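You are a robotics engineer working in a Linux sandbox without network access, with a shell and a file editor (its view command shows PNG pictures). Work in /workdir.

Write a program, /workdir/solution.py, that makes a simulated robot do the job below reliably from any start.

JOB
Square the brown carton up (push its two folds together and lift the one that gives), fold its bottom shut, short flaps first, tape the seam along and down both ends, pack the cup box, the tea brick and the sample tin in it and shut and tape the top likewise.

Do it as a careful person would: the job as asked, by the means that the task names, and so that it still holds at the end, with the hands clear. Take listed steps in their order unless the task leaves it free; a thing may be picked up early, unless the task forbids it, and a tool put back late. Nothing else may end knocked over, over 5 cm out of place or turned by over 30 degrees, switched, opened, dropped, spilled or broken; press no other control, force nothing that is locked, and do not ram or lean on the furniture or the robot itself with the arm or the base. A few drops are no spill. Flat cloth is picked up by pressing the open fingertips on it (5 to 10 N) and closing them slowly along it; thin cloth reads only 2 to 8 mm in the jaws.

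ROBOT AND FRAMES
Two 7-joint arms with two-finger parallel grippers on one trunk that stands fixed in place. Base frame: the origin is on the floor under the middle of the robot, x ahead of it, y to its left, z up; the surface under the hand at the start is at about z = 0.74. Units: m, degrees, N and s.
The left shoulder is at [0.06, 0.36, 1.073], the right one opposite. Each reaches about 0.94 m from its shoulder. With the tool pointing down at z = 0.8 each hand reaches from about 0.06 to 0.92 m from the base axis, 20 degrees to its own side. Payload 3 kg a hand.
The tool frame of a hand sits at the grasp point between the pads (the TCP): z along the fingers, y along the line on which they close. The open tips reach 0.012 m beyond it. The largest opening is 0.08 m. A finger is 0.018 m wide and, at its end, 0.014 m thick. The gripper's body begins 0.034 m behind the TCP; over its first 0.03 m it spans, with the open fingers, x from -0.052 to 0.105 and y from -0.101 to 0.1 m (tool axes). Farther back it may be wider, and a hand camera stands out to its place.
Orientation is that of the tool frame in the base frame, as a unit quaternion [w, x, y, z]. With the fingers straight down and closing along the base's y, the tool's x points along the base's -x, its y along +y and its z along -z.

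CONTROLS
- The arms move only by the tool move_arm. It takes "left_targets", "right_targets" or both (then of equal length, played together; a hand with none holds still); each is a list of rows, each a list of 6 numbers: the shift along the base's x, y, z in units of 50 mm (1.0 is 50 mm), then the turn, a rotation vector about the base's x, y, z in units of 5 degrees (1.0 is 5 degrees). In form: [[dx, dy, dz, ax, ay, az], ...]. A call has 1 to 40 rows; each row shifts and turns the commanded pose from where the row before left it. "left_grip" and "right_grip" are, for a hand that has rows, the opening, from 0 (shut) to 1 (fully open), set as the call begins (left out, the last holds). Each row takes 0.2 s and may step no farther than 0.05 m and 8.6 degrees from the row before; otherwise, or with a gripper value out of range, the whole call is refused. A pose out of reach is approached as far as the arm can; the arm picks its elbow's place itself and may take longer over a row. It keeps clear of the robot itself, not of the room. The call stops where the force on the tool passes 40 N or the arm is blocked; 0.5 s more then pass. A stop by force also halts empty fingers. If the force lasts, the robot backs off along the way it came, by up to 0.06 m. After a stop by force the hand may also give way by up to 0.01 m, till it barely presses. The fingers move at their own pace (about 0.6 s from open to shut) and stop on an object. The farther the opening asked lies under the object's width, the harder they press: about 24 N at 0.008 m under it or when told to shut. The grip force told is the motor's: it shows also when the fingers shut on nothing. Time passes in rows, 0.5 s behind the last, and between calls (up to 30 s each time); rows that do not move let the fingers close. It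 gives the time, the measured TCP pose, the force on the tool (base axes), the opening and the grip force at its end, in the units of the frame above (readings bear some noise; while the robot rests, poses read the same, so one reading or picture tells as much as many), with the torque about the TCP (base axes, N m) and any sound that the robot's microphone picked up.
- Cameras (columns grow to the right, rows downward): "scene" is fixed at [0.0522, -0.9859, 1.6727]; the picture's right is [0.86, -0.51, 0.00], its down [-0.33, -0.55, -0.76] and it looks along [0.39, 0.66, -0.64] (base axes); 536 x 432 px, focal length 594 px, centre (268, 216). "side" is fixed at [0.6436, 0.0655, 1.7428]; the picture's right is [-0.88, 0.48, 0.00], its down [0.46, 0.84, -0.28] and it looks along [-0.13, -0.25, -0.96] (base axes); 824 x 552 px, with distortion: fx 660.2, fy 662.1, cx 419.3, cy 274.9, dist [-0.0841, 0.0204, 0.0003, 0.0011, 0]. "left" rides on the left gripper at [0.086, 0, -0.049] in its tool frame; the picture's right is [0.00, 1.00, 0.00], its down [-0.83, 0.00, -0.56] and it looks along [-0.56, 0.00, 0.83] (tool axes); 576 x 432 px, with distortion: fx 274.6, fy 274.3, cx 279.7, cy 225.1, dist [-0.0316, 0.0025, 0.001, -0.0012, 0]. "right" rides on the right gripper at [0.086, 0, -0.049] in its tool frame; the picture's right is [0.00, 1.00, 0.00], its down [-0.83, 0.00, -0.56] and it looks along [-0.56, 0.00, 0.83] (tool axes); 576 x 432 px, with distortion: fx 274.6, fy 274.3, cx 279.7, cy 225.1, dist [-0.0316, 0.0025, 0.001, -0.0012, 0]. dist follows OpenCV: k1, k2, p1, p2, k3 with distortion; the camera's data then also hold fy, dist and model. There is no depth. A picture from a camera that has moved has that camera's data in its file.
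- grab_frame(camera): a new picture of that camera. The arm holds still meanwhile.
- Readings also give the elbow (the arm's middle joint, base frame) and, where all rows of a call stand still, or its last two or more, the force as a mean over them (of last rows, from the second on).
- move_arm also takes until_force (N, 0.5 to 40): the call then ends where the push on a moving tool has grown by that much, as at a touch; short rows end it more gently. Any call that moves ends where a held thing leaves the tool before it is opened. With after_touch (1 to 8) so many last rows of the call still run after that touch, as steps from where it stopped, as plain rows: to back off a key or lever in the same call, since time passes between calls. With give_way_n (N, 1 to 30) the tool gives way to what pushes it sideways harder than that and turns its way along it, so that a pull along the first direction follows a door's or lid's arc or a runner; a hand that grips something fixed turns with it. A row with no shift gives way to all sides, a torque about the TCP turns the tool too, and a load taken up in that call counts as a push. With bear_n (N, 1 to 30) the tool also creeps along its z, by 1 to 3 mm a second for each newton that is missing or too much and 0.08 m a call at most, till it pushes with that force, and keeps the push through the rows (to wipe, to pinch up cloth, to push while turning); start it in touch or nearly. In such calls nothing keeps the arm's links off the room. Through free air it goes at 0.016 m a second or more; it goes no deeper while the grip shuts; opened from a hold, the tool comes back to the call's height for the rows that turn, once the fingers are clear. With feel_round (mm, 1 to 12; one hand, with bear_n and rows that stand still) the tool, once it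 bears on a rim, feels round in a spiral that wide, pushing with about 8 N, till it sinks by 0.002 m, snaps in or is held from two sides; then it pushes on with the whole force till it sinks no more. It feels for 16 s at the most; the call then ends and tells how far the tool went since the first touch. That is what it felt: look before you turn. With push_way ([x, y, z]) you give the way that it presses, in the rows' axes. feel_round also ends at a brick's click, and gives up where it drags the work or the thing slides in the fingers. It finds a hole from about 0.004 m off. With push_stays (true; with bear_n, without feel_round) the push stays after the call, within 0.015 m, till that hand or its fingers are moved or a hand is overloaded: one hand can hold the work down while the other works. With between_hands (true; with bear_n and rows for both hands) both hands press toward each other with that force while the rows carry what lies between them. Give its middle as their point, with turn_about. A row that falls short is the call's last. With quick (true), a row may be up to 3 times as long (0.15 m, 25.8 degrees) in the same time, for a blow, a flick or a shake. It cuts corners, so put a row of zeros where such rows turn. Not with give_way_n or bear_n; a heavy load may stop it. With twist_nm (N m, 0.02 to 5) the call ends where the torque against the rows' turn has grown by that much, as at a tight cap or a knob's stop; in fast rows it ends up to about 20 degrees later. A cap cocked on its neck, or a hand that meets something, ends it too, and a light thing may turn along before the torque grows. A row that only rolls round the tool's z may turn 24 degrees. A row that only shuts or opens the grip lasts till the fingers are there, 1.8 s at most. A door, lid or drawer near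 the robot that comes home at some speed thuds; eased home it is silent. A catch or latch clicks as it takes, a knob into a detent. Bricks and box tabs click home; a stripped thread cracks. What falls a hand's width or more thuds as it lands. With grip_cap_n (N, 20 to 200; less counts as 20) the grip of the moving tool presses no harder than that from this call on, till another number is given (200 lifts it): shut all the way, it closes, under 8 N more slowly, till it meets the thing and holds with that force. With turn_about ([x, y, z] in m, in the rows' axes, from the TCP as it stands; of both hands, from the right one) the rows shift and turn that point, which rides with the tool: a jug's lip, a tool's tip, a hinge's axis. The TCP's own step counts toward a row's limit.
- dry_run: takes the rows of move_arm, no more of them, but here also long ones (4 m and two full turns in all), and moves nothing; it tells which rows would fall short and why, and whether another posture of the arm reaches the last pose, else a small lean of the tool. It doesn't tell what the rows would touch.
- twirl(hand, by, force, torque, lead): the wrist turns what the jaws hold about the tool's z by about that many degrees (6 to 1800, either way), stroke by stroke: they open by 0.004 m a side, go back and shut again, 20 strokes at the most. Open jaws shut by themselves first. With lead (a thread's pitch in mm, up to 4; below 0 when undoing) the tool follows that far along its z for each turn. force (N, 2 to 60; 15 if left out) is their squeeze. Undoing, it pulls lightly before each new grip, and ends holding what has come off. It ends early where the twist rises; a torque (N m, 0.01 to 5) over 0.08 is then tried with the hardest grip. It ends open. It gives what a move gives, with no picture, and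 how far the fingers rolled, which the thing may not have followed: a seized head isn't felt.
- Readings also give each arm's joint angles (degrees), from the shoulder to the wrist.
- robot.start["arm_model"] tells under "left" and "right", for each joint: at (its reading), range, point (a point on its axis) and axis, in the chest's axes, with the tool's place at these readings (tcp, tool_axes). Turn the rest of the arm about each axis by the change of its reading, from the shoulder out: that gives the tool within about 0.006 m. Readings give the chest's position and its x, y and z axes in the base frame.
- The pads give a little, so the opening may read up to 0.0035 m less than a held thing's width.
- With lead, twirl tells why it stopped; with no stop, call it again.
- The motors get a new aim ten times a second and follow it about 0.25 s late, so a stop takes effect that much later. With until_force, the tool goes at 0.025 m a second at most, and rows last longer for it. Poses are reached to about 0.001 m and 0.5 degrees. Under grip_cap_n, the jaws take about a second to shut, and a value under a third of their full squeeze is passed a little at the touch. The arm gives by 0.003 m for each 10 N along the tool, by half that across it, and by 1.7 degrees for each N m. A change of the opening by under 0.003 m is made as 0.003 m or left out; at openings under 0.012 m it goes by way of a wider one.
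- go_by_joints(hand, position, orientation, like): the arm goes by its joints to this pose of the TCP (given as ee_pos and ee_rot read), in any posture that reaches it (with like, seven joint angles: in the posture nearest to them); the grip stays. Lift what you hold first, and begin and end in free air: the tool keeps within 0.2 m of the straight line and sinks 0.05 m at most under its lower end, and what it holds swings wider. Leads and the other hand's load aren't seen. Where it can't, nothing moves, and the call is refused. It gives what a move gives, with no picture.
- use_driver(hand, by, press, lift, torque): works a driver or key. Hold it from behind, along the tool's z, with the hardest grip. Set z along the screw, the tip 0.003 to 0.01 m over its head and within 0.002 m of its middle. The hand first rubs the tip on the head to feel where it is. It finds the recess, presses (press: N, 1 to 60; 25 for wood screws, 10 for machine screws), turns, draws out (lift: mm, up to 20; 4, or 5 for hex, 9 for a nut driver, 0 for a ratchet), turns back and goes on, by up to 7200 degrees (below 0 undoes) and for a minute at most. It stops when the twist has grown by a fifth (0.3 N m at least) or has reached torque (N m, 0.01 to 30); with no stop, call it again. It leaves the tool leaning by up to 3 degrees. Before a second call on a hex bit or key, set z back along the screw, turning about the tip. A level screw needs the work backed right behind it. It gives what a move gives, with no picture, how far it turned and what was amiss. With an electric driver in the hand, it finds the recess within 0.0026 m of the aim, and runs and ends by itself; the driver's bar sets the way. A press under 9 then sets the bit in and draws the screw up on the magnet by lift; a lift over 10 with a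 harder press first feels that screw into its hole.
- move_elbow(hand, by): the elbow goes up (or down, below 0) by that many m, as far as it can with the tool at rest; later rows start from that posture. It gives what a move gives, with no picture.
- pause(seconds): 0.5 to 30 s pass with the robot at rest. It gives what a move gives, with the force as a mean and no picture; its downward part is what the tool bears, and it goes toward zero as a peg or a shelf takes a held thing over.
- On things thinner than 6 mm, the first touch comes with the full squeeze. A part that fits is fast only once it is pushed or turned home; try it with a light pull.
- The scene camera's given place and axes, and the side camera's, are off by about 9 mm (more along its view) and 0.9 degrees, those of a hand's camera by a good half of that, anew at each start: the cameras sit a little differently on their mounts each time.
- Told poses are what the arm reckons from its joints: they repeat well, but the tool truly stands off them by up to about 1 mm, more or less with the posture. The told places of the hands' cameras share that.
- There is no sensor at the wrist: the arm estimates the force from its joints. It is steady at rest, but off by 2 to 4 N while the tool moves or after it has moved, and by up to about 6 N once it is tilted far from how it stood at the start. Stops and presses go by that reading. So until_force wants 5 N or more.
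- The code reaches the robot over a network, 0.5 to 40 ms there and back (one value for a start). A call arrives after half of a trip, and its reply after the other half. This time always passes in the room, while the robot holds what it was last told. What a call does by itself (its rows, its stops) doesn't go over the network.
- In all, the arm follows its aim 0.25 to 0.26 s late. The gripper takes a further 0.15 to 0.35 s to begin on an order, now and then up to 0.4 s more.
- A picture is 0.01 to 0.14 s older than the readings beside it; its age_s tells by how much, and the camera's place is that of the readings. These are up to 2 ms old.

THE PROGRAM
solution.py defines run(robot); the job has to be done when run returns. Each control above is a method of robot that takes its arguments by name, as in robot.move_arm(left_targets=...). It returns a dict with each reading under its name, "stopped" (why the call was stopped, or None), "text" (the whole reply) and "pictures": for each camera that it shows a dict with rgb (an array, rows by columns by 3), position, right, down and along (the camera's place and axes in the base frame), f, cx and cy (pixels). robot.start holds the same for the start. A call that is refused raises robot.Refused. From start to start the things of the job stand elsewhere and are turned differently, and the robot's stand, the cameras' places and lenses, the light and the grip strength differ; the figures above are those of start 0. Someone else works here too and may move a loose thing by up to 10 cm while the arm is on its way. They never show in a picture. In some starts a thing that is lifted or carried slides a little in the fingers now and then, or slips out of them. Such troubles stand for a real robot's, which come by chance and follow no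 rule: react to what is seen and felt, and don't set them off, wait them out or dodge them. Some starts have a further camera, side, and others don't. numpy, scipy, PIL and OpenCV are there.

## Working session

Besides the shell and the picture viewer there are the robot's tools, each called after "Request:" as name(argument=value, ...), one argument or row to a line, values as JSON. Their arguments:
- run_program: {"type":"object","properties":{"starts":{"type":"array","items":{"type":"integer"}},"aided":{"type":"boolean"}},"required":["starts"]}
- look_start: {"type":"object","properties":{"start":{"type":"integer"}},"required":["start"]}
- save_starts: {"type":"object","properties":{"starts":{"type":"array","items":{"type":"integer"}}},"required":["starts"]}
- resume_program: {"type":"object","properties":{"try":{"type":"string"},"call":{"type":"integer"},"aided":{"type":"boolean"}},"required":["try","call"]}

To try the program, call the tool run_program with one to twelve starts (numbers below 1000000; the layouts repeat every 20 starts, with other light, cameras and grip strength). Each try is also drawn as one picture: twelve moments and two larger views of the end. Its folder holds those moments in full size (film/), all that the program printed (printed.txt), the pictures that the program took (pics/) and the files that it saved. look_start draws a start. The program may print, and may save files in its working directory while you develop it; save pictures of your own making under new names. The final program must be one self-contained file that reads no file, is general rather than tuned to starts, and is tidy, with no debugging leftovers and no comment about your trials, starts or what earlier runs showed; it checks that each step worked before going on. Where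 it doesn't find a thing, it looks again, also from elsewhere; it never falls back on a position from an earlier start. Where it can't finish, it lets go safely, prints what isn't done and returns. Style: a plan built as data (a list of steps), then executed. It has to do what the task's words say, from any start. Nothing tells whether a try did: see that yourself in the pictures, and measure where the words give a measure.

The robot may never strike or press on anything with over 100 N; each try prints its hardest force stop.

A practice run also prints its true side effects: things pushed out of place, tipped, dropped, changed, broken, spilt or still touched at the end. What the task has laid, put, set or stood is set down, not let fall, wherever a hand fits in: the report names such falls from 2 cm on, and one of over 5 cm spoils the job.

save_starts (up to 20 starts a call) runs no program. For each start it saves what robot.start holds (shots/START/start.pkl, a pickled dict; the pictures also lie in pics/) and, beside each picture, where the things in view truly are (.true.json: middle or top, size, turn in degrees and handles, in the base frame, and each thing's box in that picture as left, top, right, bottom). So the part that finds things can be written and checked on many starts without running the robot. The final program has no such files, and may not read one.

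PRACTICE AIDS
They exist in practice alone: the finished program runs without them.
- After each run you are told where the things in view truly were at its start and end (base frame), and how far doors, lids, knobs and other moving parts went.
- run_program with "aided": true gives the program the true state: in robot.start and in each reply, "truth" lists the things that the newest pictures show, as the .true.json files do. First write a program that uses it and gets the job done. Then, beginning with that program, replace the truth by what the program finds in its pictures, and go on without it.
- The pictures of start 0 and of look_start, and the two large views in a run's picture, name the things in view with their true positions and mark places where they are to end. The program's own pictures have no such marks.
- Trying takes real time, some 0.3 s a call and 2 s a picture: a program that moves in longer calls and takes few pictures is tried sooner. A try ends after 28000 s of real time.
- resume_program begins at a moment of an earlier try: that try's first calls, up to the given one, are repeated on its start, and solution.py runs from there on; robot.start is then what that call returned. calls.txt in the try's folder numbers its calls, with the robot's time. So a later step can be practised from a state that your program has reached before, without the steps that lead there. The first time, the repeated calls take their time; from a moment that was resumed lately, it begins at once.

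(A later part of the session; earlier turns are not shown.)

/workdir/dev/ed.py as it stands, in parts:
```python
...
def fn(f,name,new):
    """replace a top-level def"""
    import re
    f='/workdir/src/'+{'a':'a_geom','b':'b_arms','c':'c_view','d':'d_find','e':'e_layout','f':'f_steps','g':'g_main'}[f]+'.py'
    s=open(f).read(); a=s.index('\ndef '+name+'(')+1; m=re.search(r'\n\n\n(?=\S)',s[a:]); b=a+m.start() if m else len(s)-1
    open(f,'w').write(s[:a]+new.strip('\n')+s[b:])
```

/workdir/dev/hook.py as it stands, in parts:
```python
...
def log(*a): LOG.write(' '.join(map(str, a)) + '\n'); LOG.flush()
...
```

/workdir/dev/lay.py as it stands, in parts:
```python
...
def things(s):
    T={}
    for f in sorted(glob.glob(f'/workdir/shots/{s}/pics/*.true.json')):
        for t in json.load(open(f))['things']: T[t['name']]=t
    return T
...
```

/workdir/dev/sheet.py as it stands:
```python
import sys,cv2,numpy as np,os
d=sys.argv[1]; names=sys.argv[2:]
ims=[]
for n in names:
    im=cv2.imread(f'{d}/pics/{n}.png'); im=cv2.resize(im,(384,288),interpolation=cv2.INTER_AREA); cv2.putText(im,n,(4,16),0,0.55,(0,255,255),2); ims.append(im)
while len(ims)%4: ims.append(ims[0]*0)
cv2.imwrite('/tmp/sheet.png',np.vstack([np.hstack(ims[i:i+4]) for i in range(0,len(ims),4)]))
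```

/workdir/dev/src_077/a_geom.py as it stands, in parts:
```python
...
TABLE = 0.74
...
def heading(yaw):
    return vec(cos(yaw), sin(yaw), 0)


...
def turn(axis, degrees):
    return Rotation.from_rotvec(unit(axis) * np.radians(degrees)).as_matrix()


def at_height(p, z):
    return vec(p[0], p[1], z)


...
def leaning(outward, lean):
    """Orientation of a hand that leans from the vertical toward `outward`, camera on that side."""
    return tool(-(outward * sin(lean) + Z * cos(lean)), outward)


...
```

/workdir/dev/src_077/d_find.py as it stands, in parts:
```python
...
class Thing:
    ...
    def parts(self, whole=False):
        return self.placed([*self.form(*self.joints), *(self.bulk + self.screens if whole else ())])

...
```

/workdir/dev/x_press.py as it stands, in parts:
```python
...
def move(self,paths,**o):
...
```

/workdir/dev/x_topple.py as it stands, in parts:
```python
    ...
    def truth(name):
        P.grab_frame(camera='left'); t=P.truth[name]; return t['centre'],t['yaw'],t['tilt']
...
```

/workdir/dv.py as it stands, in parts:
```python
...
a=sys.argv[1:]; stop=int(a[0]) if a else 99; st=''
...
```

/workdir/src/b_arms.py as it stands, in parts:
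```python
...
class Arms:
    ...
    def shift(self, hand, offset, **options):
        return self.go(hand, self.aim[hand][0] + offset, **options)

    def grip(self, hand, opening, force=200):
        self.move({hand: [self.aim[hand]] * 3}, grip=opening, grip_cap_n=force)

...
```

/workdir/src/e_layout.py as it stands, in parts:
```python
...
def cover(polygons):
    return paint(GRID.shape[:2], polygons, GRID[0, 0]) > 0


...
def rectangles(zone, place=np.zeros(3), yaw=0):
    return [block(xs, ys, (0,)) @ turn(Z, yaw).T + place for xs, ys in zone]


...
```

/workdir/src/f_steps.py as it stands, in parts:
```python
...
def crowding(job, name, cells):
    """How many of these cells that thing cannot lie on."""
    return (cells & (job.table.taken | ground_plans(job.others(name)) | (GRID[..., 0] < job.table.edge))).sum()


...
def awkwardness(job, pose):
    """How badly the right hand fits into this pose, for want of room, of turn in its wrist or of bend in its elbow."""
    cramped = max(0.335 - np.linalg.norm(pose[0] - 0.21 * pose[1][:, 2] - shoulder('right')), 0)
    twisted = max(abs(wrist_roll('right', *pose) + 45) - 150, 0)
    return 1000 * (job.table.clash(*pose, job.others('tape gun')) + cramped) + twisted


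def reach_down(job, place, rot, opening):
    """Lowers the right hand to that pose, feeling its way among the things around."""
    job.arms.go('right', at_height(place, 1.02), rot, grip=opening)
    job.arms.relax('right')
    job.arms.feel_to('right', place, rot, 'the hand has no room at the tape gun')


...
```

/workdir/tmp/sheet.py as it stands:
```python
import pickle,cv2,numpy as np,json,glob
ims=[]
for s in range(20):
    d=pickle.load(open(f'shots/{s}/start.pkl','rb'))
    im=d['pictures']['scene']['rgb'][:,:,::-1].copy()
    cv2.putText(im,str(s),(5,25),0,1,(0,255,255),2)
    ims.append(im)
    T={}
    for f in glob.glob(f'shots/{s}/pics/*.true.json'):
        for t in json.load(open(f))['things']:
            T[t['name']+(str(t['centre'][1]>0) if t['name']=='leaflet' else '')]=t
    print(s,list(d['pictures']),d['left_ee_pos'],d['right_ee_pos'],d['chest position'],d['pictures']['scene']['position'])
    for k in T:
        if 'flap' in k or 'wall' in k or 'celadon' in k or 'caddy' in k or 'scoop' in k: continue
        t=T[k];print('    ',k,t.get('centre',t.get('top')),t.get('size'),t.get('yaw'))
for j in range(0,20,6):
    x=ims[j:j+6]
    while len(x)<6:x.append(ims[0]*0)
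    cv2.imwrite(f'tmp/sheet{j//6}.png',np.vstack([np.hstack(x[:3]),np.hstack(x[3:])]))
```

```bash
cd /workdir && cat dev/rv.py; cat dev/hook.py; cat dv.py; ls runs/099_start121/pics | grep png | tr '\n' ' ' | sed 's/.png//g'
```

```text
# helpers to look at pictures of a run
exec(open('/workdir/dev/vis.py').read())
import glob,json
def rundir(r): return sorted(glob.glob('/workdir/runs/'+r+'*'))[-1]
def state(r,i=None):
    d=rundir(r); f=f'{d}/state_{i}.pkl' if i is not None else sorted(glob.glob(d+'/state_*.pkl'))[-1]
    return pickle.load(open(f,'rb'))
def pics(r): return [f[:-4] for f in sorted(glob.glob(rundir(r)+'/pics/*.png'),key=lambda f:int(os.path.basename(f).split('_')[0])) if f.endswith(('left.png','right.png'))]
def rview(f,opt,opening=0.08):
    p=json.load(open(f+'.json')); p['rgb']=cv2.imread(f+'.png')[:,:,::-1]
    return View(p,opening).develop(*opt[f.split('_')[-1]])
def unfold(v,c,yaw,H,img=None):
    s,w=np.meshgrid(np.arange(-0.2,0.2,0.0007),np.arange(-0.06,0.06,0.0007)); e=0.1037
    P=np.dstack([np.clip(s,-e,e),w,H+0.002-np.maximum(np.abs(s)-e,0)])@turn(Z,yaw).T+vec(c[0],c[1],TABLE)
    im=cv2.remap(v.rgb if img is None else img,v.project(P).astype(np.float32),None,cv2.INTER_LINEAR)
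    for k in (-0.05,0,):
        for sg in(1,-1): im[:8,int((sg*(e-k)+0.2)/0.0007)]=255
    return im
def step_pics(r):
    """step index -> picture files, from log order"""
    P=[p for p in pics(r) if not os.path.basename(p).startswith('000')]; out={}; k=0; cur=None
    for l in open(rundir(r)+'/log.txt'):
        if l.startswith('STEP'): cur=int(l.split()[1])
        if ' pic ' in l: out.setdefault(cur,[]).append(P[k]); k+=1
    return out


# ================================================================= DEV HOOK
import pickle, base64, time, traceback
np.set_printoptions(precision=3, suppress=True, linewidth=200)
LOG = open('log.txt', 'w')
def log(*a): LOG.write(' '.join(map(str, a)) + '\n'); LOG.flush()
class Proxy:
    def __init__(s, r, n=0):
        s._r = r; s.start = r.start; s.Refused = r.Refused; s.n = n; s.truth = {}; s.last = r.start; s.fresh = {}; s.job = None
    def __getattr__(s, k):
        f = getattr(s._r, k)
        def call(**kw):
            o = f(**kw); s.n += 1; s.last = o
            for t in o.get('truth') or []:
                b = s.truth.get(t['name'])
                if b and 'centre' in t and 'now' not in t and t['name'] in GOODS and np.linalg.norm(np.subtract(t['centre'], b['centre'])) > 0.006 and not (s.job and s.job.arms.load):
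                    log('  MOVED', t['name'], np.array(b['centre']), np.array(t['centre']), t['yaw'], t['tilt'])
            for t in o.get('truth') or []: s.truth[t['name']] = t; s.fresh[t['name']] = t
            if k == 'grab_frame':
                log(f'   .{s.n} pic {kw["camera"]}')
            else:
                hs = [h for h in HANDS if h + '_targets' in kw or kw.get('hand') == h] or HANDS
                log(f'   .{s.n} {o["clock"]:.0f}s {k[:4]}', *[f"{h[0]}{np.array(o[h+'_ee_pos'])} F{np.round(o[h+'_wrist_force']).astype(int)} g{o[h+'_grip_width']*1000:.0f} q{np.round(o[h+'_joint angles']).astype(int)}" for h in hs], (o.get('stopped') or '')[:70].replace('stopped in ', ''), o.get('heard') or '', changed(o), gun_note(s, o) if 'right' in hs else '')
            return o
        return call
def gun_note(P, o):
    t = [t for t in o.get('truth') or [] if t['name'] == 'red tape gun']
    if not t or not 0.012 < o['right_grip_width'] < 0.03: return ''
    w, *xyz = o['right_ee_rot']; R = Rotation.from_quat([*xyz, w]).as_matrix() @ HAND_ON_GUN.T
    d = (vec(*t[0]['centre']) - o['right_ee_pos']) @ R + GUN_GRIP - vec(-0.1415, 0.0505, 0)
    return 'GUN%s tilt%d/%d G%.0f' % (np.round(d * 1000).astype(int), t[0]['tilt'], np.degrees(np.arccos(R[2, 2])), o['right_grip_force'])
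def angles(o):
    T = {t['name']: t for t in o.get('truth') or []} if 'clock' in o else o
    return ' '.join(''.join(w[0] for w in k.split()[2:]) + '=%d' % t['now'] for k, t in sorted(T.items()) if 'now' in t and 'carton' in k and abs(t['now']) > 1.5 and 'back wall' not in k and 'left wall' not in k)
def true_carton(T, flat):
    g = lambda n: vec(*T['brown carton' + n]['centre'])
    if flat and 'brown carton' in T: return g('') + heading(T['brown carton']['yaw']) * 0.07, T['brown carton']['yaw']
    for a, b in ((' left wall', ' right wall'), ('', ' back wall')):
        if 'brown carton' + a in T and 'brown carton' + b in T and 'centre' in T['brown carton' + a]:
            d = g(b) - g(a)
            if np.hypot(*d[:2]) > 0.1: return (g(a) + g(b)) / 2, yaw_of(d)
    return None
_see = see_carton
def see_carton(job, *variants):
    P = job.arms.robot; P.fresh = {}; t0 = time.process_time()
    try:
        return _see(job, *variants)
    finally:
        c = job.carton; tc = true_carton(P.fresh, not variants[0].joints)
        log('  SEE carton %.3f %.3f %.1f' % (c.x, c.y, c.yaw), 'q%.2f' % c.quality, np.round(c.joints), 'err', None if tc is None else (np.round((c.place - tc[0])[:2] * 1000, 1), round(wrap(c.yaw - tc[1], 90), 1)), angles(P.fresh), 'cpu %.1f' % (time.process_time() - t0))
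_locate = locate
def locate(views, variants, *a):
    f = _locate(views, variants, *a)
    log('    locate', variants[0].colours[0], None if f is None else '%.4f %.4f %.1f q%.2f %s' % (f.x, f.y, f.yaw, f.quality, np.round(f.joints)))
    return f
_thing = see_thing
def see_thing(job, name, *a):
    c = _thing(job, name, *a); t = job.arms.robot.truth.get('red tape gun' if 'gun' in name else name)
    if t:
        p = vec(*t['centre']) - ('gun' in name) * turn(Z, t['yaw']) @ vec(-0.1415, 0.0505, 0)
        log('  SEE', name, 'q%.2f' % c.quality, 'err', np.round((c.place - p)[:2] * 1000, 1), round(wrap(c.yaw - t['yaw'], c.period), 1), 'tilt', t['tilt'])
    return c
_hw = handle_width
def handle_width(view):
    w = _hw(view); log('  CHECK handle %.1f' % (w * 1000)); return w
_tc = tape_contrast
def tape_contrast(*a):
    c = _tc(*a); log('  CHECK tape top %d tail' % (100 * c[:16].min()), ' '.join('%d' % v for v in c[18:] * 100)); return c
_as = area_shown
def area_shown(job, views, colour, *a):
    c = _as(job, views, colour, *a); log('  CHECK', colour, '%.1f' % (c * 1e4)); return c
def dump(job, index):
    th = lambda t: None if t is None else (t.x, t.y, t.yaw, t.size, t.joints)
    L = job.layout
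    S = {k: v for k, v in vars(job).items() if k not in ('arms', 'things', 'layout', 'gun_rest', 'table')}
    pickle.dump(dict(index=index, n=job.arms.robot.n, rest=S, things={k: th(t) for k, t in job.things.items()}, gun=th(job.gun_rest), aim=job.arms.aim,
                     table=job.table and vars(job.table), layout=L and (L.work, L.taping, th(L.flat), L.needed)), open(f'state_{index}.pkl', 'wb'))
def restore(job, S):
    mv = lambda t, v: None if v is None else replace(t.moved(v[:2], v[2]), quality=1)
    S['rest'].pop('held', 0)
    vars(job).update(S['rest']); job.table = Table.__new__(Table); job.table.__init__(~S['table']['taken'] & (GRID[..., 0] >= S['table']['edge'])); job.arms.aim = S['aim']
    for k, v in S['things'].items():
        job.things[k] = mv(good(k, v[3]) if k in GOODS else gun() if 'gun' in k else flat_carton() if S['index'] < 4 else box(*OUTER, LOW), v)
    if S['index'] >= 4:
        ch = ALL[S['index'] - 1].raw
        shape = ch.keywords['shape'] if getattr(ch, 'func', 0) is carton_is else lying_tube(87) if S['index'] == 4 else box(*OUTER, HIGH + .002) if S['index'] in (10, 11) else box(*OUTER, LOW + .002) if S['index'] == 23 else box(*OUTER, LOW, long=-56) if S['index'] == 20 else box(*OUTER, LOW, short=0, long=-56)
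        job.things['carton'] = mv(shape, S['things']['carton'])
    job.gun_rest = mv(gun(), S['gun'] or S['things']['tape gun']); w, t, f, n = S['layout']; job.layout = Layout(w, t, mv(flat_carton(), f), n)
def wrap_step(index, step):
    action = step.action; step.raw = step.check
    def act(job, **kw):
        if job.arms.robot.at != index: dump(job, index)
        job.arms.robot.at = index
        log(f'STEP {index} {step.text} call {job.arms.robot.n} t={job.arms.reply["clock"]:.0f}')
        try: action(job, **kw)
        except Failed as e:
            log('  FAILED', e); raise
        except Exception:
            log('  FAILED Error', traceback.format_exc()); raise
        if index == 0: log('  layout', job.layout.work, job.layout.taping, 'edge', job.table.edge, {k: (round(t.x, 3), round(t.y, 3), round(t.yaw)) for k, t in job.things.items()})
    step.action = act
    check = step.check
    def chk(job):
        try: r = check(job)
        except Failed as e:
            log('  FAILED check', e); raise
        if not r: log('  FAILED check')
        return r
    if check: step.check = chk
_print = print
def print(*a):
    if str(a[0]).startswith('CHECK'): log(' ', *a)
    else: _print(*a)
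_run, _Job, ALL = run, Job, list(PLAN)
def run(robot):
    global Job
    S = pickle.loads(zlib.decompress(base64.b64decode(STATE))) if STATE else None
    P = Proxy(robot, S['n'] if S else 0); P.at = -1
    for i, s in enumerate(PLAN): wrap_step(i, s)
    del PLAN[STOP:]
    jobs = []
    def Job(arms):
        job = _Job(arms); jobs.append(job); P.job = job
        if S: restore(job, S)
        return job
    if S: del PLAN[:S['index']]
    try: _run(P)
    except SystemExit: pass
    except Exception: log(traceback.format_exc()); print(traceback.format_exc()[-600:])
    if P.at == STOP - 1: dump(jobs[0], STOP)
    log('END call', P.n, P.last.get('clock'), angles(P.truth))
import zlib
_was = {}
def changed(o):
    out = []
    for w in angles(o).split():
        k, v = w.split('=')
        if abs(int(v) - _was.get(k, 0)) > 1: out.append(w); _was[k] = int(v)
    return ' '.join(out)
#!/usr/bin/env python3
# dv.py [STOP] [RUN INDEX] : build dev solution; with RUN INDEX resume state
import sys,glob,zlib,base64,pickle,os,py_compile
a=sys.argv[1:]; stop=int(a[0]) if a else 99; st=''
if len(a)>2:
    d=sorted(glob.glob('/workdir/runs/'+a[1]+'*'))[-1]; raw=open(f'{d}/state_{a[2]}.pkl','rb').read(); st=base64.b64encode(zlib.compress(raw)).decode(); print(os.path.basename(d),'call',pickle.loads(raw)['n'])
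s=''.join(open(f).read() for f in sorted(glob.glob('/workdir/src/*.py')))+open('/workdir/dev/hook.py').read()+f'STOP={stop}\nSTATE={st!r}\n'
if os.environ.get('X'): s+=open(os.environ['X']).read()
open('/workdir/solution.py','w').write(s); py_compile.compile('/workdir/solution.py',doraise=True)
000_left 000_right 000_scene 000_side 002_left 003_right 005_left 006_right 009_left 010_right 012_left 013_right 017_left 033_left 034_right 043_left 044_right 089_left 090_right 101_left 102_right 111_left 112_right 122_left 123_right 133_left 134_right 142_left 143_right 147_right 159_left 160_right 162_left 163_right 166_left 167_right 169_left 170_right 172_left 173_right 175_left 176_right 178_left 179_right 183_right 196_right 203_left 204_right 206_left 207_right 210_right 214_right 217_left 218_right 220_left 221_right 223_left 224_right 226_left 227_right 230_left 231_right 241_left 242_right 244_left 245_right 247_left 248_right 250_left 251_right 253_left 254_right 265_left 266_right 268_left 269_right 271_left 272_right 274_left 275_right 277_left 278_right 289_left 290_right 292_left 293_right 295_left 296_right 298_left 299_right 301_left 302_right 312_left 313_right 315_left 316_right 318_left 319_right 321_left 322_right 324_left 325_right 334_left 335_right 337_left 338_right 340_left 341_right 344_left 345_right 347_left 348_right 361_left 362_right 364_left 365_right 367_left 368_right 370_left 371_right 373_left 374_right 376_left 377_right 379_left 380_right 390_left 391_right 393_left 394_right 396_left 397_right 399_left 400_right 402_left 403_right 412_left 413_right 415_left 416_right 418_left 419_right 421_left 422_right 424_left 425_right 434_left 435_right 437_left 438_right 440_left 441_right 443_left 444_right 446_left 447_right 457_left 458_right 460_left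 461_right 463_left 464_right 466_left 467_right 469_left 470_right 479_left 480_right 482_left 483_right 485_left 486_right 488_left 489_right 491_left 492_right 505_left 506_right 508_left 509_right 511_left 512_right 514_left 515_right 517_left 518_right 520_left 521_right 523_left 524_right 534_left 535_right 537_left 538_right 540_left 541_right 543_left 544_right 546_left 547_right 556_left 557_right 559_left 560_right 562_left 563_right 565_left 566_right 568_left 569_right 577_left 578_right 581_left 582_right 584_left 585_right 587_left 588_right 590_left 591_right 600_left 601_right 603_left 604_right 606_left 607_right 609_left 610_right 612_left 613_right 622_left 623_right 625_left 626_right 628_left 629_right 631_left 632_right 634_left 635_right 648_left 649_right 651_left 652_right 654_left 655_right 657_left 658_right 660_left 661_right 663_left 664_right 666_left 667_right 675_left 676_right 679_left 680_right 682_left 683_right 685_left 686_right 688_left 689_right 697_left 698_right 700_left 701_right 703_left 704_right 706_left 707_right 709_left 710_right 719_left 720_right 722_left 723_right 725_left 726_right 728_left 729_right 731_left 732_right 741_left 742_right 744_left 745_right 747_left 748_right 750_left 751_right 753_left 754_right 763_left 764_right 766_left 767_right 769_left 770_right 772_left 773_right 775_left 776_right 788_left 789_right 792_left 793_right 795_left 796_right 798_left 799_right 801_left 802_right 804_left 805_right 807_left 808_right 816_left 817_right 819_left 820_right 822_left 823_right 825_left 826_right 828_left 829_right 838_left 839_right 841_left 842_right 844_left 845_right 847_left 848_right 850_left 851_right 859_left 860_right 862_left 863_right 865_left 866_right 868_left 869_right 871_left 872_right 882_left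 883_right 885_left 886_right 888_left 889_right 891_left 892_right 894_left 895_right 903_left 904_right 906_left 907_right 909_left 910_right 912_left 913_right 915_left 916_right 929_left 930_right 932_left 933_right 
```

```bash
cd /workdir && cp -r src src_bak_099 && python3 dev/sheet.py runs/099_start121 003_right 147_right 163_right 183_right 210_right 214_right 221_right 245_right 269_right 293_right 316_right 338_right 365_right 394_right 416_right 438_right 461_right 483_right 509_right 538_right
```

```text
(no output)
```

View /tmp/sheet.png

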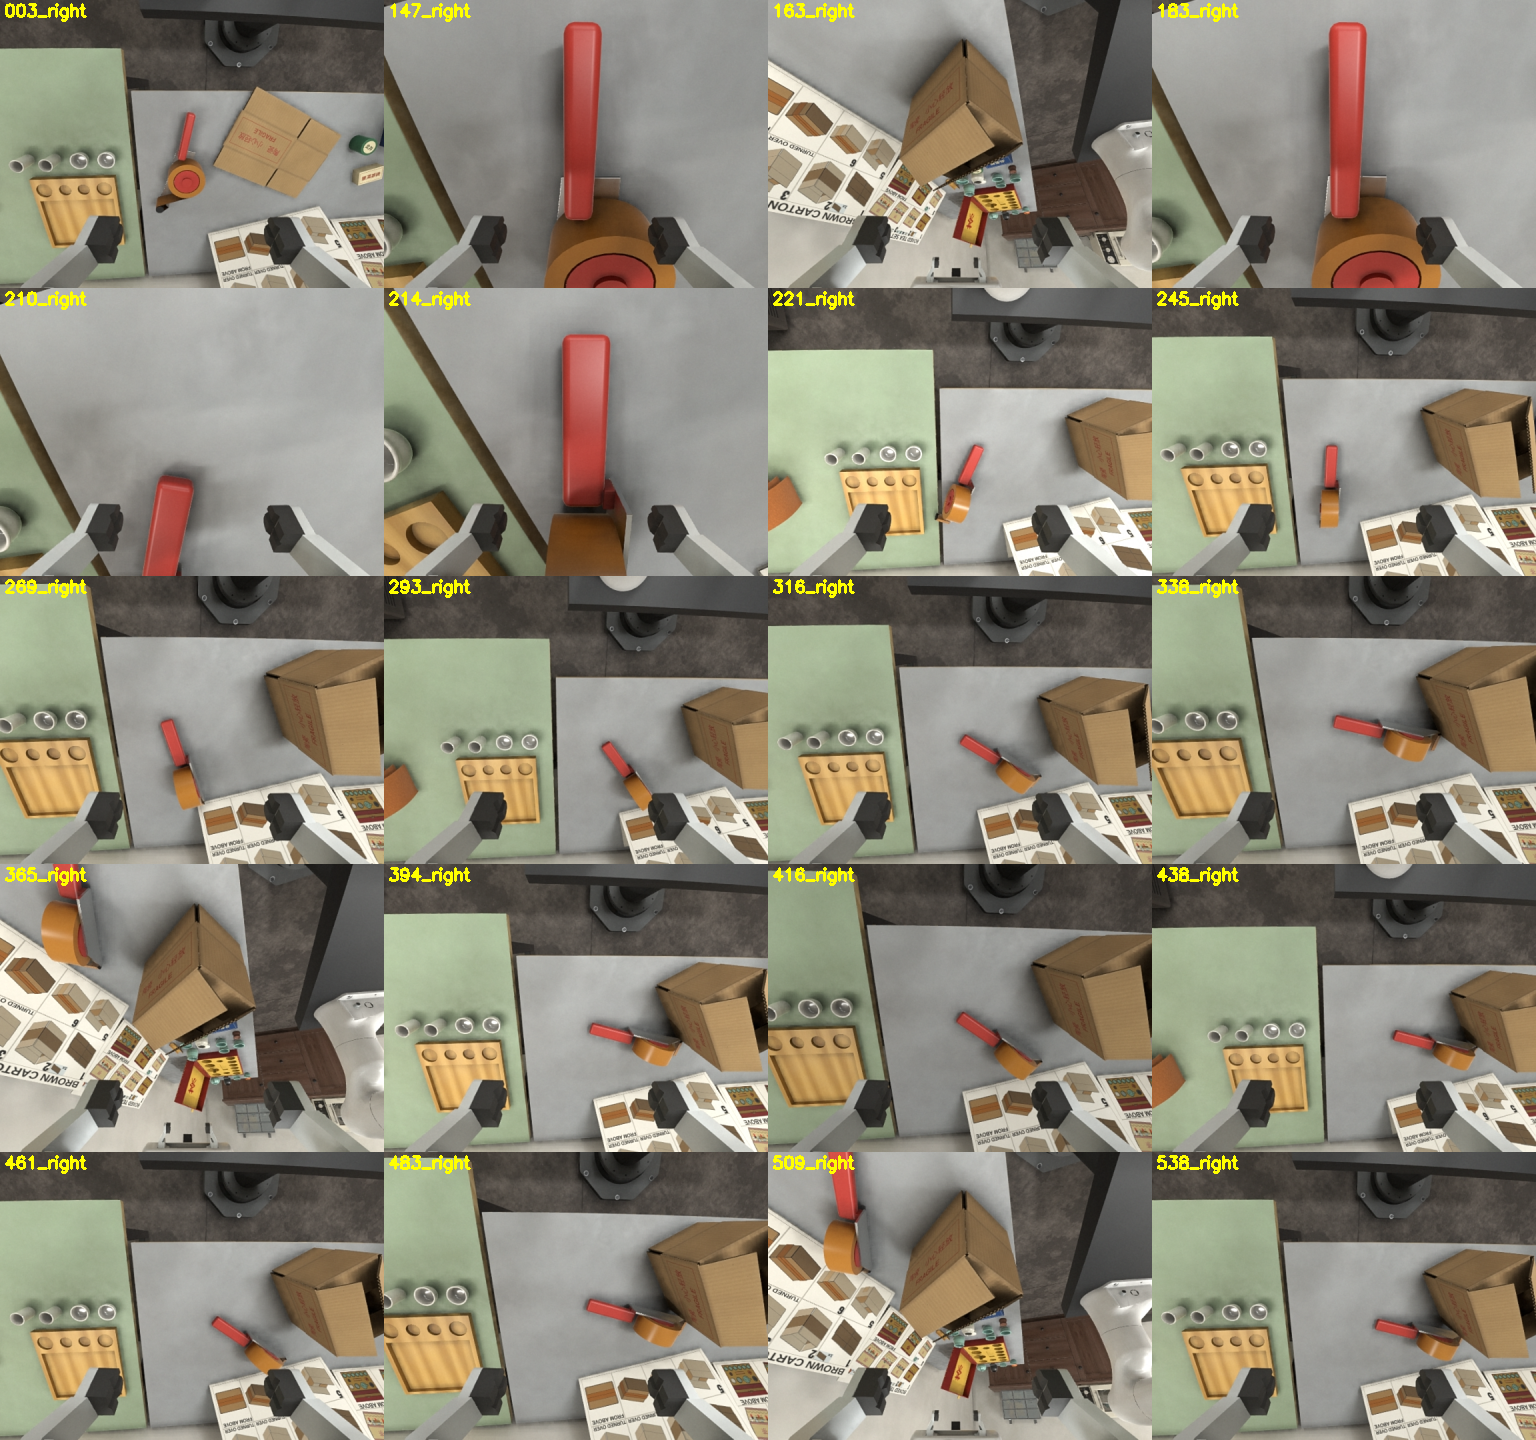

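```bash
cd /workdir && cat dev/x_drop.py dev/x_few.py; cat lg.sh; grep -l "tip\|roll" runs/*/log.txt | head -3; ls runs | tail -70 | tr '\n' ' '
```

```text
NDROP=5
def drop_test(job):
    arms=job.arms; rng=np.random.default_rng(int(job.gun_rest.x*1e6))
    for k in range(NDROP+1):
        for tries in range(6):
            try:
                tidy_gun(job)
                if np.linalg.norm(job.carton.place - job.layout.taping) > 0.02 or abs(wrap(job.carton.yaw - TAPING_YAW)) > 6:
                    log('  CHECK do twist'); twist(job, 'taping', TAPING_YAW, HIGH); see_carton(job, job.carton)
                take_gun(job); break
            except Failed as e:
                log('  FAILED',e)
                if isinstance(e,Slipped): job.things['tape gun'].quality=0
                withdraw(job)
        else: print('gave up',k); return
        log('  CHECK took it',k,'call',arms.robot.n)
        if k==NDROP: break
        yaw=job.carton.yaw; back=rng.random()<.5; s=rng.uniform(0.1 if back else 0,0.8)
        along,across=(-0.1,-0.25) if back else (0.1,-0.22)
        p=job.carton.place+heading(yaw)*along+heading(yaw+90)*across+Z*(rng.choice([HIGH,LOW])+0.12)
        A=hand_for_gun(p,turn(Z,yaw)@turn(Y,40)@turn(X,90)); B=arms.aim['right']
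        if back: A,B=tipped_gun(job.gun_rest,1.35,0.12),A
        mix=lambda s:(B[0]+(A[0]-B[0])*s,Rotation.from_rotvec(Rotation.from_matrix(A[1]@B[1].T).as_rotvec()*s).as_matrix()@B[1])
        try: arms.go('right',*mix(s))
        except Failed as e: log('  FAILED',e)
        arms.load=None
        log('  CHECK drop',back,'%.2f'%s,arms.aim['right'][0])
        with suppress(Failed): arms.go('right',*mix(s+.2),grip=0.08,step=.012,swing=3)
        with suppress(Failed): arms.shift('right',-arms.aim['right'][1][:,2]*0.06)
        job.things['tape gun'].quality=0; withdraw(job)
    put_gun_back(job); print('recovered all')
_search=search
def search(job,name,variants):
    try: _search(job,name,variants)
    finally:
        t=job.things[name]; tr=job.arms.robot.truth.get('red tape gun')
        log('  SEE search %.3f %.3f yaw %.0f roll %d q%.2f'%(t.x,t.y,t.yaw,t.roll,t.quality),tr and (tr['centre'],tr['yaw'],tr['tilt']),'call',job.arms.robot.n)
def _tr(f):
    def g(job,*a): log('  CHECK do',f.__name__); return f(job,*a)
    return g
tip_gun_over,drag_gun,carry_gun_home=map(_tr,(tip_gun_over,drag_gun,carry_gun_home))
PLAN[9].action=drop_test; PLAN[9].check=None; PLAN[9].tries=1
for s in PLAN: s.tries=min(s.tries,2)
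#!/bin/bash
# lg.sh RUN [STEP [q]] : overview, or the details of one step
f=$(ls -d /workdir/runs/$1* | tail -1)/log.txt
if [ -z "$2" ]; then grep -E "^STEP|SEE|FAILED|MOVED (cup box|tea brick|sample tin)|^END|Error|CHECK" $f | sed 's/np.float64//g; s/array//g; s/ cpu.*//; s/[][()]//g; s/^STEP \([0-9]*\) .* call/S\1/; s/ tilt 0//' | tr -s ' ' | cut -c1-110 | awk '/^S[0-9]/{printf "\n%s",$0;next}{printf " |%s",$0}END{print ""}'
else awk -v s="$2" '/^STEP/{c=($2==s)} c' $f | sed "s/np.float64//g; s/array//g; s/move //; $([ -z "$3" ] && echo 's/ q\[[^]]*\]//g')" | grep -v " pic " | grep -vE "MOVED (celadon|leaflet|low|small|bamboo|caddy|red)" | tr -s ' ' | cut -c1-170; fi
runs/047_start24/log.txt
runs/052_start26/log.txt
runs/052_start35/log.txt
081_start84 081_start86 081_start90 081_start91 081_start93 081_start95 082_start84 082_start88 082_start90 082_start91 082_start92 082_start95 083_start100 083_start101 083_start102 083_start103 083_start104 083_start105 083_start106 083_start107 083_start108 083_start109 084_start107 085_start40 085_start41 085_start42 085_start43 085_start44 085_start45 085_start46 085_start47 086_start40 087_start40 088_start40 089_start40 090_start40 091_start40 092_start40 093_start40 094_start40 095_start40 096_start40 097_start40 097_start41 097_start45 097_start46 097_start47 097_start54 097_start78 097_start84 098_start110 098_start111 098_start112 098_start113 098_start114 098_start115 098_start116 098_start117 098_start118 098_start119 099_start120 099_start121 099_start122 099_start123 099_start124 099_start125 099_start126 099_start127 099_start128 099_start129 
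```

```bash
cd /workdir && for f in $(grep -l "SEE search" runs/*/log.txt); do echo -n "${f:5:12}: "; grep -E "SEE search|CHECK drop" $f | sed -E 's/.*yaw (-?[0-9]+) roll (-?[0-9]+).*/\2@\1/; s/.*CHECK drop.*/|/' | tr '\n' ' '; echo; done | cut -c1-220
```

```text
065_start43/: 180@229 180@229 180@229 180@229 180@229 
066_start43/: 0@339 0@240 0@240 0@5 0@5 0@5 0@4 
067_start43/: 180@299 180@297 0@6 180@284 180@279 180@276 180@277 180@277 0@6 -90@185 -90@185 180@177 180@179 180@179 0@14 -90@264 -90@254 -90@244 -90@244 -90@244 -90@244 
068_start40/: -90@235 0@231 0@349 0@350 0@350 0@350 0@350 
081_start84/: | 0@350 | 0@252 0@251 0@0 | 0@234 0@234 0@2 | 0@103 180@263 180@263 0@15 | 0@190 0@191 0@49 0@49 0@17 
081_start86/: | 0@236 0@236 0@348 | 0@216 0@216 0@346 | 0@247 0@247 0@247 0@348 | 0@207 0@225 0@226 0@346 | 0@252 0@252 0@347 
081_start90/: | 0@225 0@351 | 0@199 0@199 0@4 | 0@242 0@242 0@351 | 0@232 0@233 0@350 | 0@234 0@233 0@233 0@348 
081_start91/: | 0@261 0@261 0@261 0@357 0@355 | -90@269 0@265 0@264 0@10 | 0@245 0@236 180@234 180@229 0@11 | 0@352 | 0@325 0@11 
081_start93/: | 0@204 0@352 | 0@336 | 0@337 0@337 0@337 0@337 0@337 0@337 
081_start95/: | 0@225 0@225 0@-1 | -90@195 -90@196 -90@195 -90@195 -90@196 -90@195 -90@195 0@166 0@166 180@193 0@355 | 0@210 0@210 0@-0 | 0@322 0@322 0@1 | 0@221 0@221 0@-0 
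082_start84/: | 0@242 0@241 0@1 | 0@192 0@18 | 0@239 0@239 0@2 | 0@228 0@228 0@362 | 0@213 0@213 0@325 0@340 0@14 
082_start88/: | 0@-0 -90@277 180@295 180@294 0@340 | 0@146 0@148 0@0 | -90@170 -90@175 -90@178 -90@182 -90@183 -90@187 -90@191 -90@192 -90@192 -90@196 -90@201 0@214 0@343 | 0@194 0@192 0@346 | 0@192 0@192 0@343 
082_start90/: | -90@241 -90@241 -90@245 -90@249 180@273 -90@250 -90@255 0@264 0@4 | 0@239 0@243 0@241 0@256 0@257 0@350 | 0@215 0@350 | 0@183 0@184 0@7 | 0@262 0@262 0@350 
082_start91/: | 0@212 0@211 0@9 | 0@216 0@216 0@356 0@8 | 0@352 | 0@352 0@352 0@352 0@352 0@352 0@352 
082_start92/: | 0@240 0@240 0@9 | -90@245 -90@249 0@259 0@259 0@8 | 0@233 0@232 0@231 0@9 | -90@157 -90@162 -90@166 -90@171 -90@170 -90@171 -90@171 -90@175 -90@180 -90@181 0@196 0@23 | 0@202 0@202 0@23 
082_start95/: | -90@191 -90@197 0@166 0@174 0@174 0@-1 | 0@330 | 0@325 0@325 0@0 | 0@333 | 0@96 0@108 0@0 
085_start41/: |   SEE search cup box 0.422 0.186 yaw 113 q0.93 (0.1, 0.044, 0.054) true ([0.424, 0.186, 0.767], -66.0, 90) call 230 | |   SEE search sample tin 0.571 0.097 yaw 160 q0.95 (0.055, 0.055, 0.044) true ([0.572
085_start42/: |   SEE search cup box 0.582 0.102 yaw -1 q0.96 (0.1, 0.054, 0.044) true ([0.582, 0.105, 0.762], 0.0, 0) call 269 |   SEE search tea brick 0.444 0.155 yaw 99 q0.96 (0.09, 0.052, 0.026) true ([0.443, 0.158, 
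085_start43/: |   SEE search cup box 0.408 0.247 yaw 29 q0.93 (0.1, 0.054, 0.044) true ([0.407, 0.248, 0.762], 29.0, 0) call 254 |   SEE search tea brick 0.552 0.219 yaw 103 q0.95 (0.09, 0.052, 0.026) true ([0.551, 0.221
085_start44/: |   SEE search cup box 0.596 0.170 yaw 136 q0.85 (0.1, 0.054, 0.044) true ([0.595, 0.171, 0.762], -44.0, 0) call 266 |   SEE search tea brick 0.393 0.195 yaw -62 q0.95 (0.09, 0.052, 0.026) true ([0.391, 0.1
085_start45/: |   SEE search cup box 0.449 0.268 yaw 86 q0.90 (0.1, 0.054, 0.044) true ([0.442, 0.184, 0.943], -94.0, 0) call 255 |   SEE search tea brick 0.547 0.215 yaw 45 q0.95 (0.09, 0.052, 0.026) true ([0.547, 0.216
085_start46/: |   SEE search cup box 0.426 0.180 yaw 80 q0.84 (0.1, 0.054, 0.044) true ([0.426, 0.182, 0.762], 80.0, 180) call 256 |   SEE search tea brick 0.618 0.159 yaw 58 q0.95 (0.09, 0.026, 0.052) true ([0.615, 0.16
085_start47/: |   SEE search cup box 0.616 -0.026 yaw 97 q0.78 (0.054, 0.044, 0.1) true ([0.618, -0.024, 0.79], 99.0, 90) call 259 
097_start40/:   SEE search sample tin 0.447 -0.011 yaw -39 q0.96 (0.055, 0.055, 0.044) true ([0.447, -0.01, 0.762], -35.0, 0) call 62   SEE search tea brick 0.629 0.165 yaw 1 q0.96 (0.09, 0.052, 0.026) true ([0.63, 0.167
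097_start41/: |   SEE search cup box 0.478 0.179 yaw 82 q0.96 (0.1, 0.054, 0.044) true ([0.48, 0.18, 0.762], 82.0, 0) call 235 | |   SEE search sample tin 0.538 0.232 yaw 23 q0.96 (0.055, 0.055, 0.044) true ([0.538, 0.23
097_start45/: |   SEE search cup box 0.403 0.265 yaw 45 q0.95 (0.1, 0.054, 0.044) true ([0.403, 0.265, 0.762], -135.0, 0) call 264 |   SEE search tea brick 0.538 0.189 yaw 163 q0.95 (0.09, 0.052, 0.026) true ([0.538, 0.1
097_start46/: |   SEE search cup box 0.434 0.177 yaw 65 q0.86 (0.1, 0.054, 0.044) true ([0.434, 0.179, 0.762], 65.0, 180) call 256 |   SEE search tea brick 0.591 0.123 yaw 166 q0.93 (0.09, 0.052, 0.026) true ([0.588, 0.1
097_start47/:   SEE search sample tin 0.645 0.032 yaw -37 q0.91 (0.055, 0.055, 0.044) true ([0.645, 0.033, 0.762], -83.0, 0) call 62 | |   SEE search tea brick 0.618 0.064 yaw 115 q0.95 (0.09, 0.052, 0.026) true ([0.618,
097_start54/: |   SEE search cup box 0.465 0.192 yaw 78 q0.90 (0.1, 0.054, 0.044) true ([0.466, 0.194, 0.762], 78.0, 180) call 251 |   SEE search tea brick 0.460 0.173 yaw 124 q0.91 (0.09, 0.026, 0.052) true ([0.461, 0.1
```

```bash
cd /workdir && cat dev/ed.py && python3 - <<'EOF'
exec(open('/workdir/dev/ed.py').read())
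fn('f','tip_gun_over','''def by_reel(thing, twirl, angle=0):
    """The hand's pose at the top of the upright gun's reel, when that leans to its left by `angle`."""
    reel, lean = thing.parts()[0], turn(heading(thing.yaw), -angle)
    top = at_height(reel.mean(axis=0), reel[:, 2].max() - 0.012)
    foot = at_height(top, TABLE) + heading(thing.yaw + 90) * 0.025 * np.sign(angle)
    return foot + lean @ (top - foot), lean @ leaning(heading(thing.yaw + twirl), 0)


def lean_gun_over(job, thing, twirl, side):
    """Takes the upright gun by its reel and leans it to that side till it goes over by itself."""
    arms = job.arms
    reach_down(job, *by_reel(thing, twirl), 0.08)
    arms.grip('right', 0)
    arms.move({'right': [by_reel(thing, twirl, side * angle) for angle in range(0, 41, 5)]}, step=0.01)
    arms.grip('right', 0.08)
    arms.shift('right', -arms.aim['right'][1][:, 2] * 0.06, step=0.008)


def tip_gun_over(job, thing):
    """Tips the gun from its edge to a side that has room, by choice right side up; or else draws it into the open."""
    upright = thing.roll > 0        # on its roller, which skids when the reel is dragged sideways

    def trouble(side, twirl):
        landing = cover(rectangles([((-0.2, 0), (0.03 * side, 0.15 * side))], thing.place, thing.yaw))
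        hand = max(awkwardness(job, by_reel(thing, twirl, side * angle)) for angle in (0, 40))
        return crowding(job, 'tape gun', landing) + 20 * hand * upright

    side, twirl = min(itertools.product((1, -1), (180, 0)), key=lambda way: trouble(*way) - 60 * (way[0] * thing.roll > 0))
    along, home = heading(thing.yaw), job.gun_rest.place - thing.place
    if trouble(side, twirl) >= 200:
        drag_gun(job, thing, along * np.copysign(0.12, home @ along))
    elif upright:
        lean_gun_over(job, thing, twirl, side)
    else:
        drag_gun(job, thing, heading(thing.yaw + 90 * side) * 0.08)
''')
EOF
cat > dev/x_glog.py <<'EOF'
_search=search
def search(job,name,variants):
    try: _search(job,name,variants)
    finally:
        t=job.things.get(name); tr=job.arms.robot.truth.get('red tape gun')
        if t: log('  SEE search %.3f %.3f yaw %.0f roll %d q%.2f'%(t.x,t.y,t.yaw,t.roll,t.quality),tr and (tr['centre'],tr['yaw'],tr['tilt']),'call',job.arms.robot.n)
def _tr(f):
    def g(job,*a): log('  CHECK do',f.__name__,*[np.round(x,2) for x in a[1:] if not isinstance(x,Thing)]); return f(job,*a)
    return g
lean_gun_over,drag_gun,carry_gun_home=map(_tr,(lean_gun_over,drag_gun,carry_gun_home))
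EOF
(cat dev/x_glog.py; echo "PLAN[9].tries=4") > tmp/x.py; X=tmp/x.py ./dv.py 10
```

```text
def sub(f,a,b):
    f='/workdir/src/'+{'a':'a_geom','b':'b_arms','c':'c_view','d':'d_find','e':'e_layout','f':'f_steps','g':'g_main'}[f]+'.py'
    s=open(f).read(); assert s.count(a)==1,(f,a,s.count(a)); open(f,'w').write(s.replace(a,b))
def fn(f,name,new):
    """replace a top-level def"""
    import re
    f='/workdir/src/'+{'a':'a_geom','b':'b_arms','c':'c_view','d':'d_find','e':'e_layout','f':'f_steps','g':'g_main'}[f]+'.py'
    s=open(f).read(); a=s.index('\ndef '+name+'(')+1; m=re.search(r'\n\n\n(?=\S)',s[a:]); b=a+m.start() if m else len(s)-1
    open(f,'w').write(s[:a]+new.strip('\n')+s[b:])
```

Request:
run_program(
  starts=[121],
  aided=true,
)

```text
start 121: the program ran to its end; ended at 376 s after 190 calls; force stops 0; side effects: none; picture: runs/100_start121/film.png
truly, at the start (base frame, m): brown carton middle [0.546, -0.034, 0.742], turned -115.0 degrees; cup box middle [0.459, 0.288, 0.762], turned 7.0 degrees; brown carton inside top [0.501, -0.013, 0.813], turned -115.0 degrees; tea brick middle [0.612, 0.247, 0.753], turned 105.0 degrees; sample tin middle [0.501, 0.175, 0.762], turned 63.0 degrees; brown carton back wall middle [0.488, -0.161, 0.751], turned to 178.0 degrees (shut 90.0, open 0.0); brown carton back top flap middle [0.571, -0.2, 0.751], turned to 0.0 degrees (shut 90.0, open 0.0); small caddy middle [0.573, 0.415, 0.765], turned 90.0 degrees; brown carton front top flap middle [0.629, -0.073, 0.742], turned to 0.0 degrees (shut 90.0, open 0.0); brown carton left wall middle [0.559, -0.007, 0.748], turned to 2.0 degrees (shut 90.0, open 0.0); brown carton back bottom flap middle [0.405, -0.123, 0.751], turned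 to 0.0 degrees (shut 90.0, open 0.0); brown carton left top flap middle [0.638, -0.044, 0.748], turned to 0.0 degrees (shut 90.0, open 0.0); brown carton right bottom flap middle [0.396, -0.152, 0.744], turned to -0.0 degrees (shut 90.0, open 0.0); brown carton front bottom flap middle [0.463, 0.004, 0.742], turned to 0.0 degrees (shut 90.0, open 0.0); brown carton left bottom flap middle [0.479, 0.03, 0.748], turned to 0.0 degrees (shut 90.0, open 0.0); celadon strainer middle [0.655, 0.445, 0.752], turned 90.0 degrees
truly, at the end (base frame, m): brown carton middle [0.519, -0.097, 0.866], turned 28.0 degrees; cup box middle [0.459, 0.288, 0.762], turned 7.0 degrees; brown carton inside top [0.486, -0.033, 0.916], turned 28.0 degrees; tea brick middle [0.612, 0.247, 0.753], turned 105.0 degrees; sample tin middle [0.546, 0.315, 0.762], turned -12.0 degrees; brown carton right bottom flap middle [0.546, 0.001, 0.918], turned to 90.3 degrees (shut 90.0, open 0.0); brown carton left bottom flap middle [0.431, -0.064, 0.918], turned to 90.0 degrees (shut 90.0, open 0.0); brown carton back bottom flap middle [0.475, 0.002, 0.922], turned to 90.3 degrees (shut 90.0, open 0.0); brown carton front bottom flap middle [0.503, -0.065, 0.922], turned to 90.3 degrees (shut 90.0, open 0.0); brown carton right wall middle [0.579, 0.016, 0.866], turned to 87.2 degrees (shut 90.0, open 0.0); brown carton left wall middle [0.399, -0.079, 0.866], turned to 87.2 degrees (shut 90.0, open 0.0); brown carton back wall middle [0.458, 0.033, 0.866], turned to 92.8 degrees (shut 90.0, open 0.0); brown carton right top flap middle [0.579, 0.016, 0.779], turned to -0.0 degrees (shut 90.0, open 0.0); brown carton left top flap middle [0.399, -0.079, 0.779], turned to -0.0 degrees (shut 90.0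, open 0.0); brown carton back top flap middle [0.458, 0.033, 0.775], turned to 1.2 degrees (shut 90.0, open 0.0); brown carton front top flap middle [0.519, -0.096, 0.775], turned to 0.8 degrees (shut 90.0, open 0.0)
truly, parts that move: brown carton back wall turns from 90 (shut) to 0 (open) degrees: 178 at the start, 45 to 178 on the way, 92.8 at the end; brown carton back top flap turns from 90 (shut) to 0 (open) degrees: 0 at the start, 0 to 1.5 on the way, 1.2 at the end; brown carton front top flap turns from 90 (shut) to 0 (open) degrees: 0 at the start, -0.4 to 1.7 on the way, 0.8 at the end; brown carton left wall turns from 90 (shut) to 0 (open) degrees: 2 at the start, 2 to 135 on the way, 87.2 at the end; brown carton back bottom flap turns from 90 (shut) to 0 (open) degrees: 0 at the start, -0.5 to 90.3 on the way, 90.3 at the end; brown carton left top flap turns from 90 (shut) to 0 (open) degrees: 0 at the start, 0 to 0 on the way, -0 at the end; brown carton right bottom flap turns from 90 (shut) to 0 (open) degrees: -0 at the start, -0 to 149.8 on the way, 90.3 at the end; brown carton front bottom flap turns from 90 (shut) to 0 (open) degrees: 0 at the start, -0.1 to 90.4 on the way, 90.3 at the end
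tape the bottom: the tape gun has shifted in the fingers
All steps are done.
```

```bash
cd /workdir && ./lg.sh 100 | tail -3 | tr '|' '\n' | tail -50
```

```text
S8 111 t=208 
 SEE carton 0.487 -0.035 27.1 q0.92 2. 49. 51. err -1.3, -2.7, 0.3 bbf=50 fbf=50 lbf=90 rbf=90 rw=87
S9 119 t=221 
 SEE tape gun q0.87 err 1. -0.7 0.2 
 CHECK handle 14.3 
 FAILED the tape gun has shifted in the fingers 
 SEE carton 0.487 -0.034 27.3 q0.94 2. 49. 53. err -0.4, -2.9, 0.1 bbf=52 fbf=52 lbf=90 rbf=90 rw=87 
 CHECK tape top -3 tail 1 1 0 0 0 0 0 0 0 0 0 0 
 CHECK tape top -6 tail 0 0 0 0 0 0 0 0 0 0 0 0 
 FAILED check
S9 147 t=274 
 SEE tape gun q0.88 err 0.3 -1.8 -0.2 
 CHECK handle 21.0 
 SEE carton 0.487 -0.034 27.9 q0.88 1. 77. 76. err -1.7, -2.6, 0.0 bbf=90 fbf=90 lbf=90 rbf=90 rw=87 
 CHECK tape top 68 tail 33 19 18 16 17 17 17 16 16 13 6 1 
 CHECK tape top 63 tail 79 76 73 71 71 71 71 67 42 7 0 0 
END call 190 None bbf=90 fbf=90 lbf=90 rbf=90 rw=87
```

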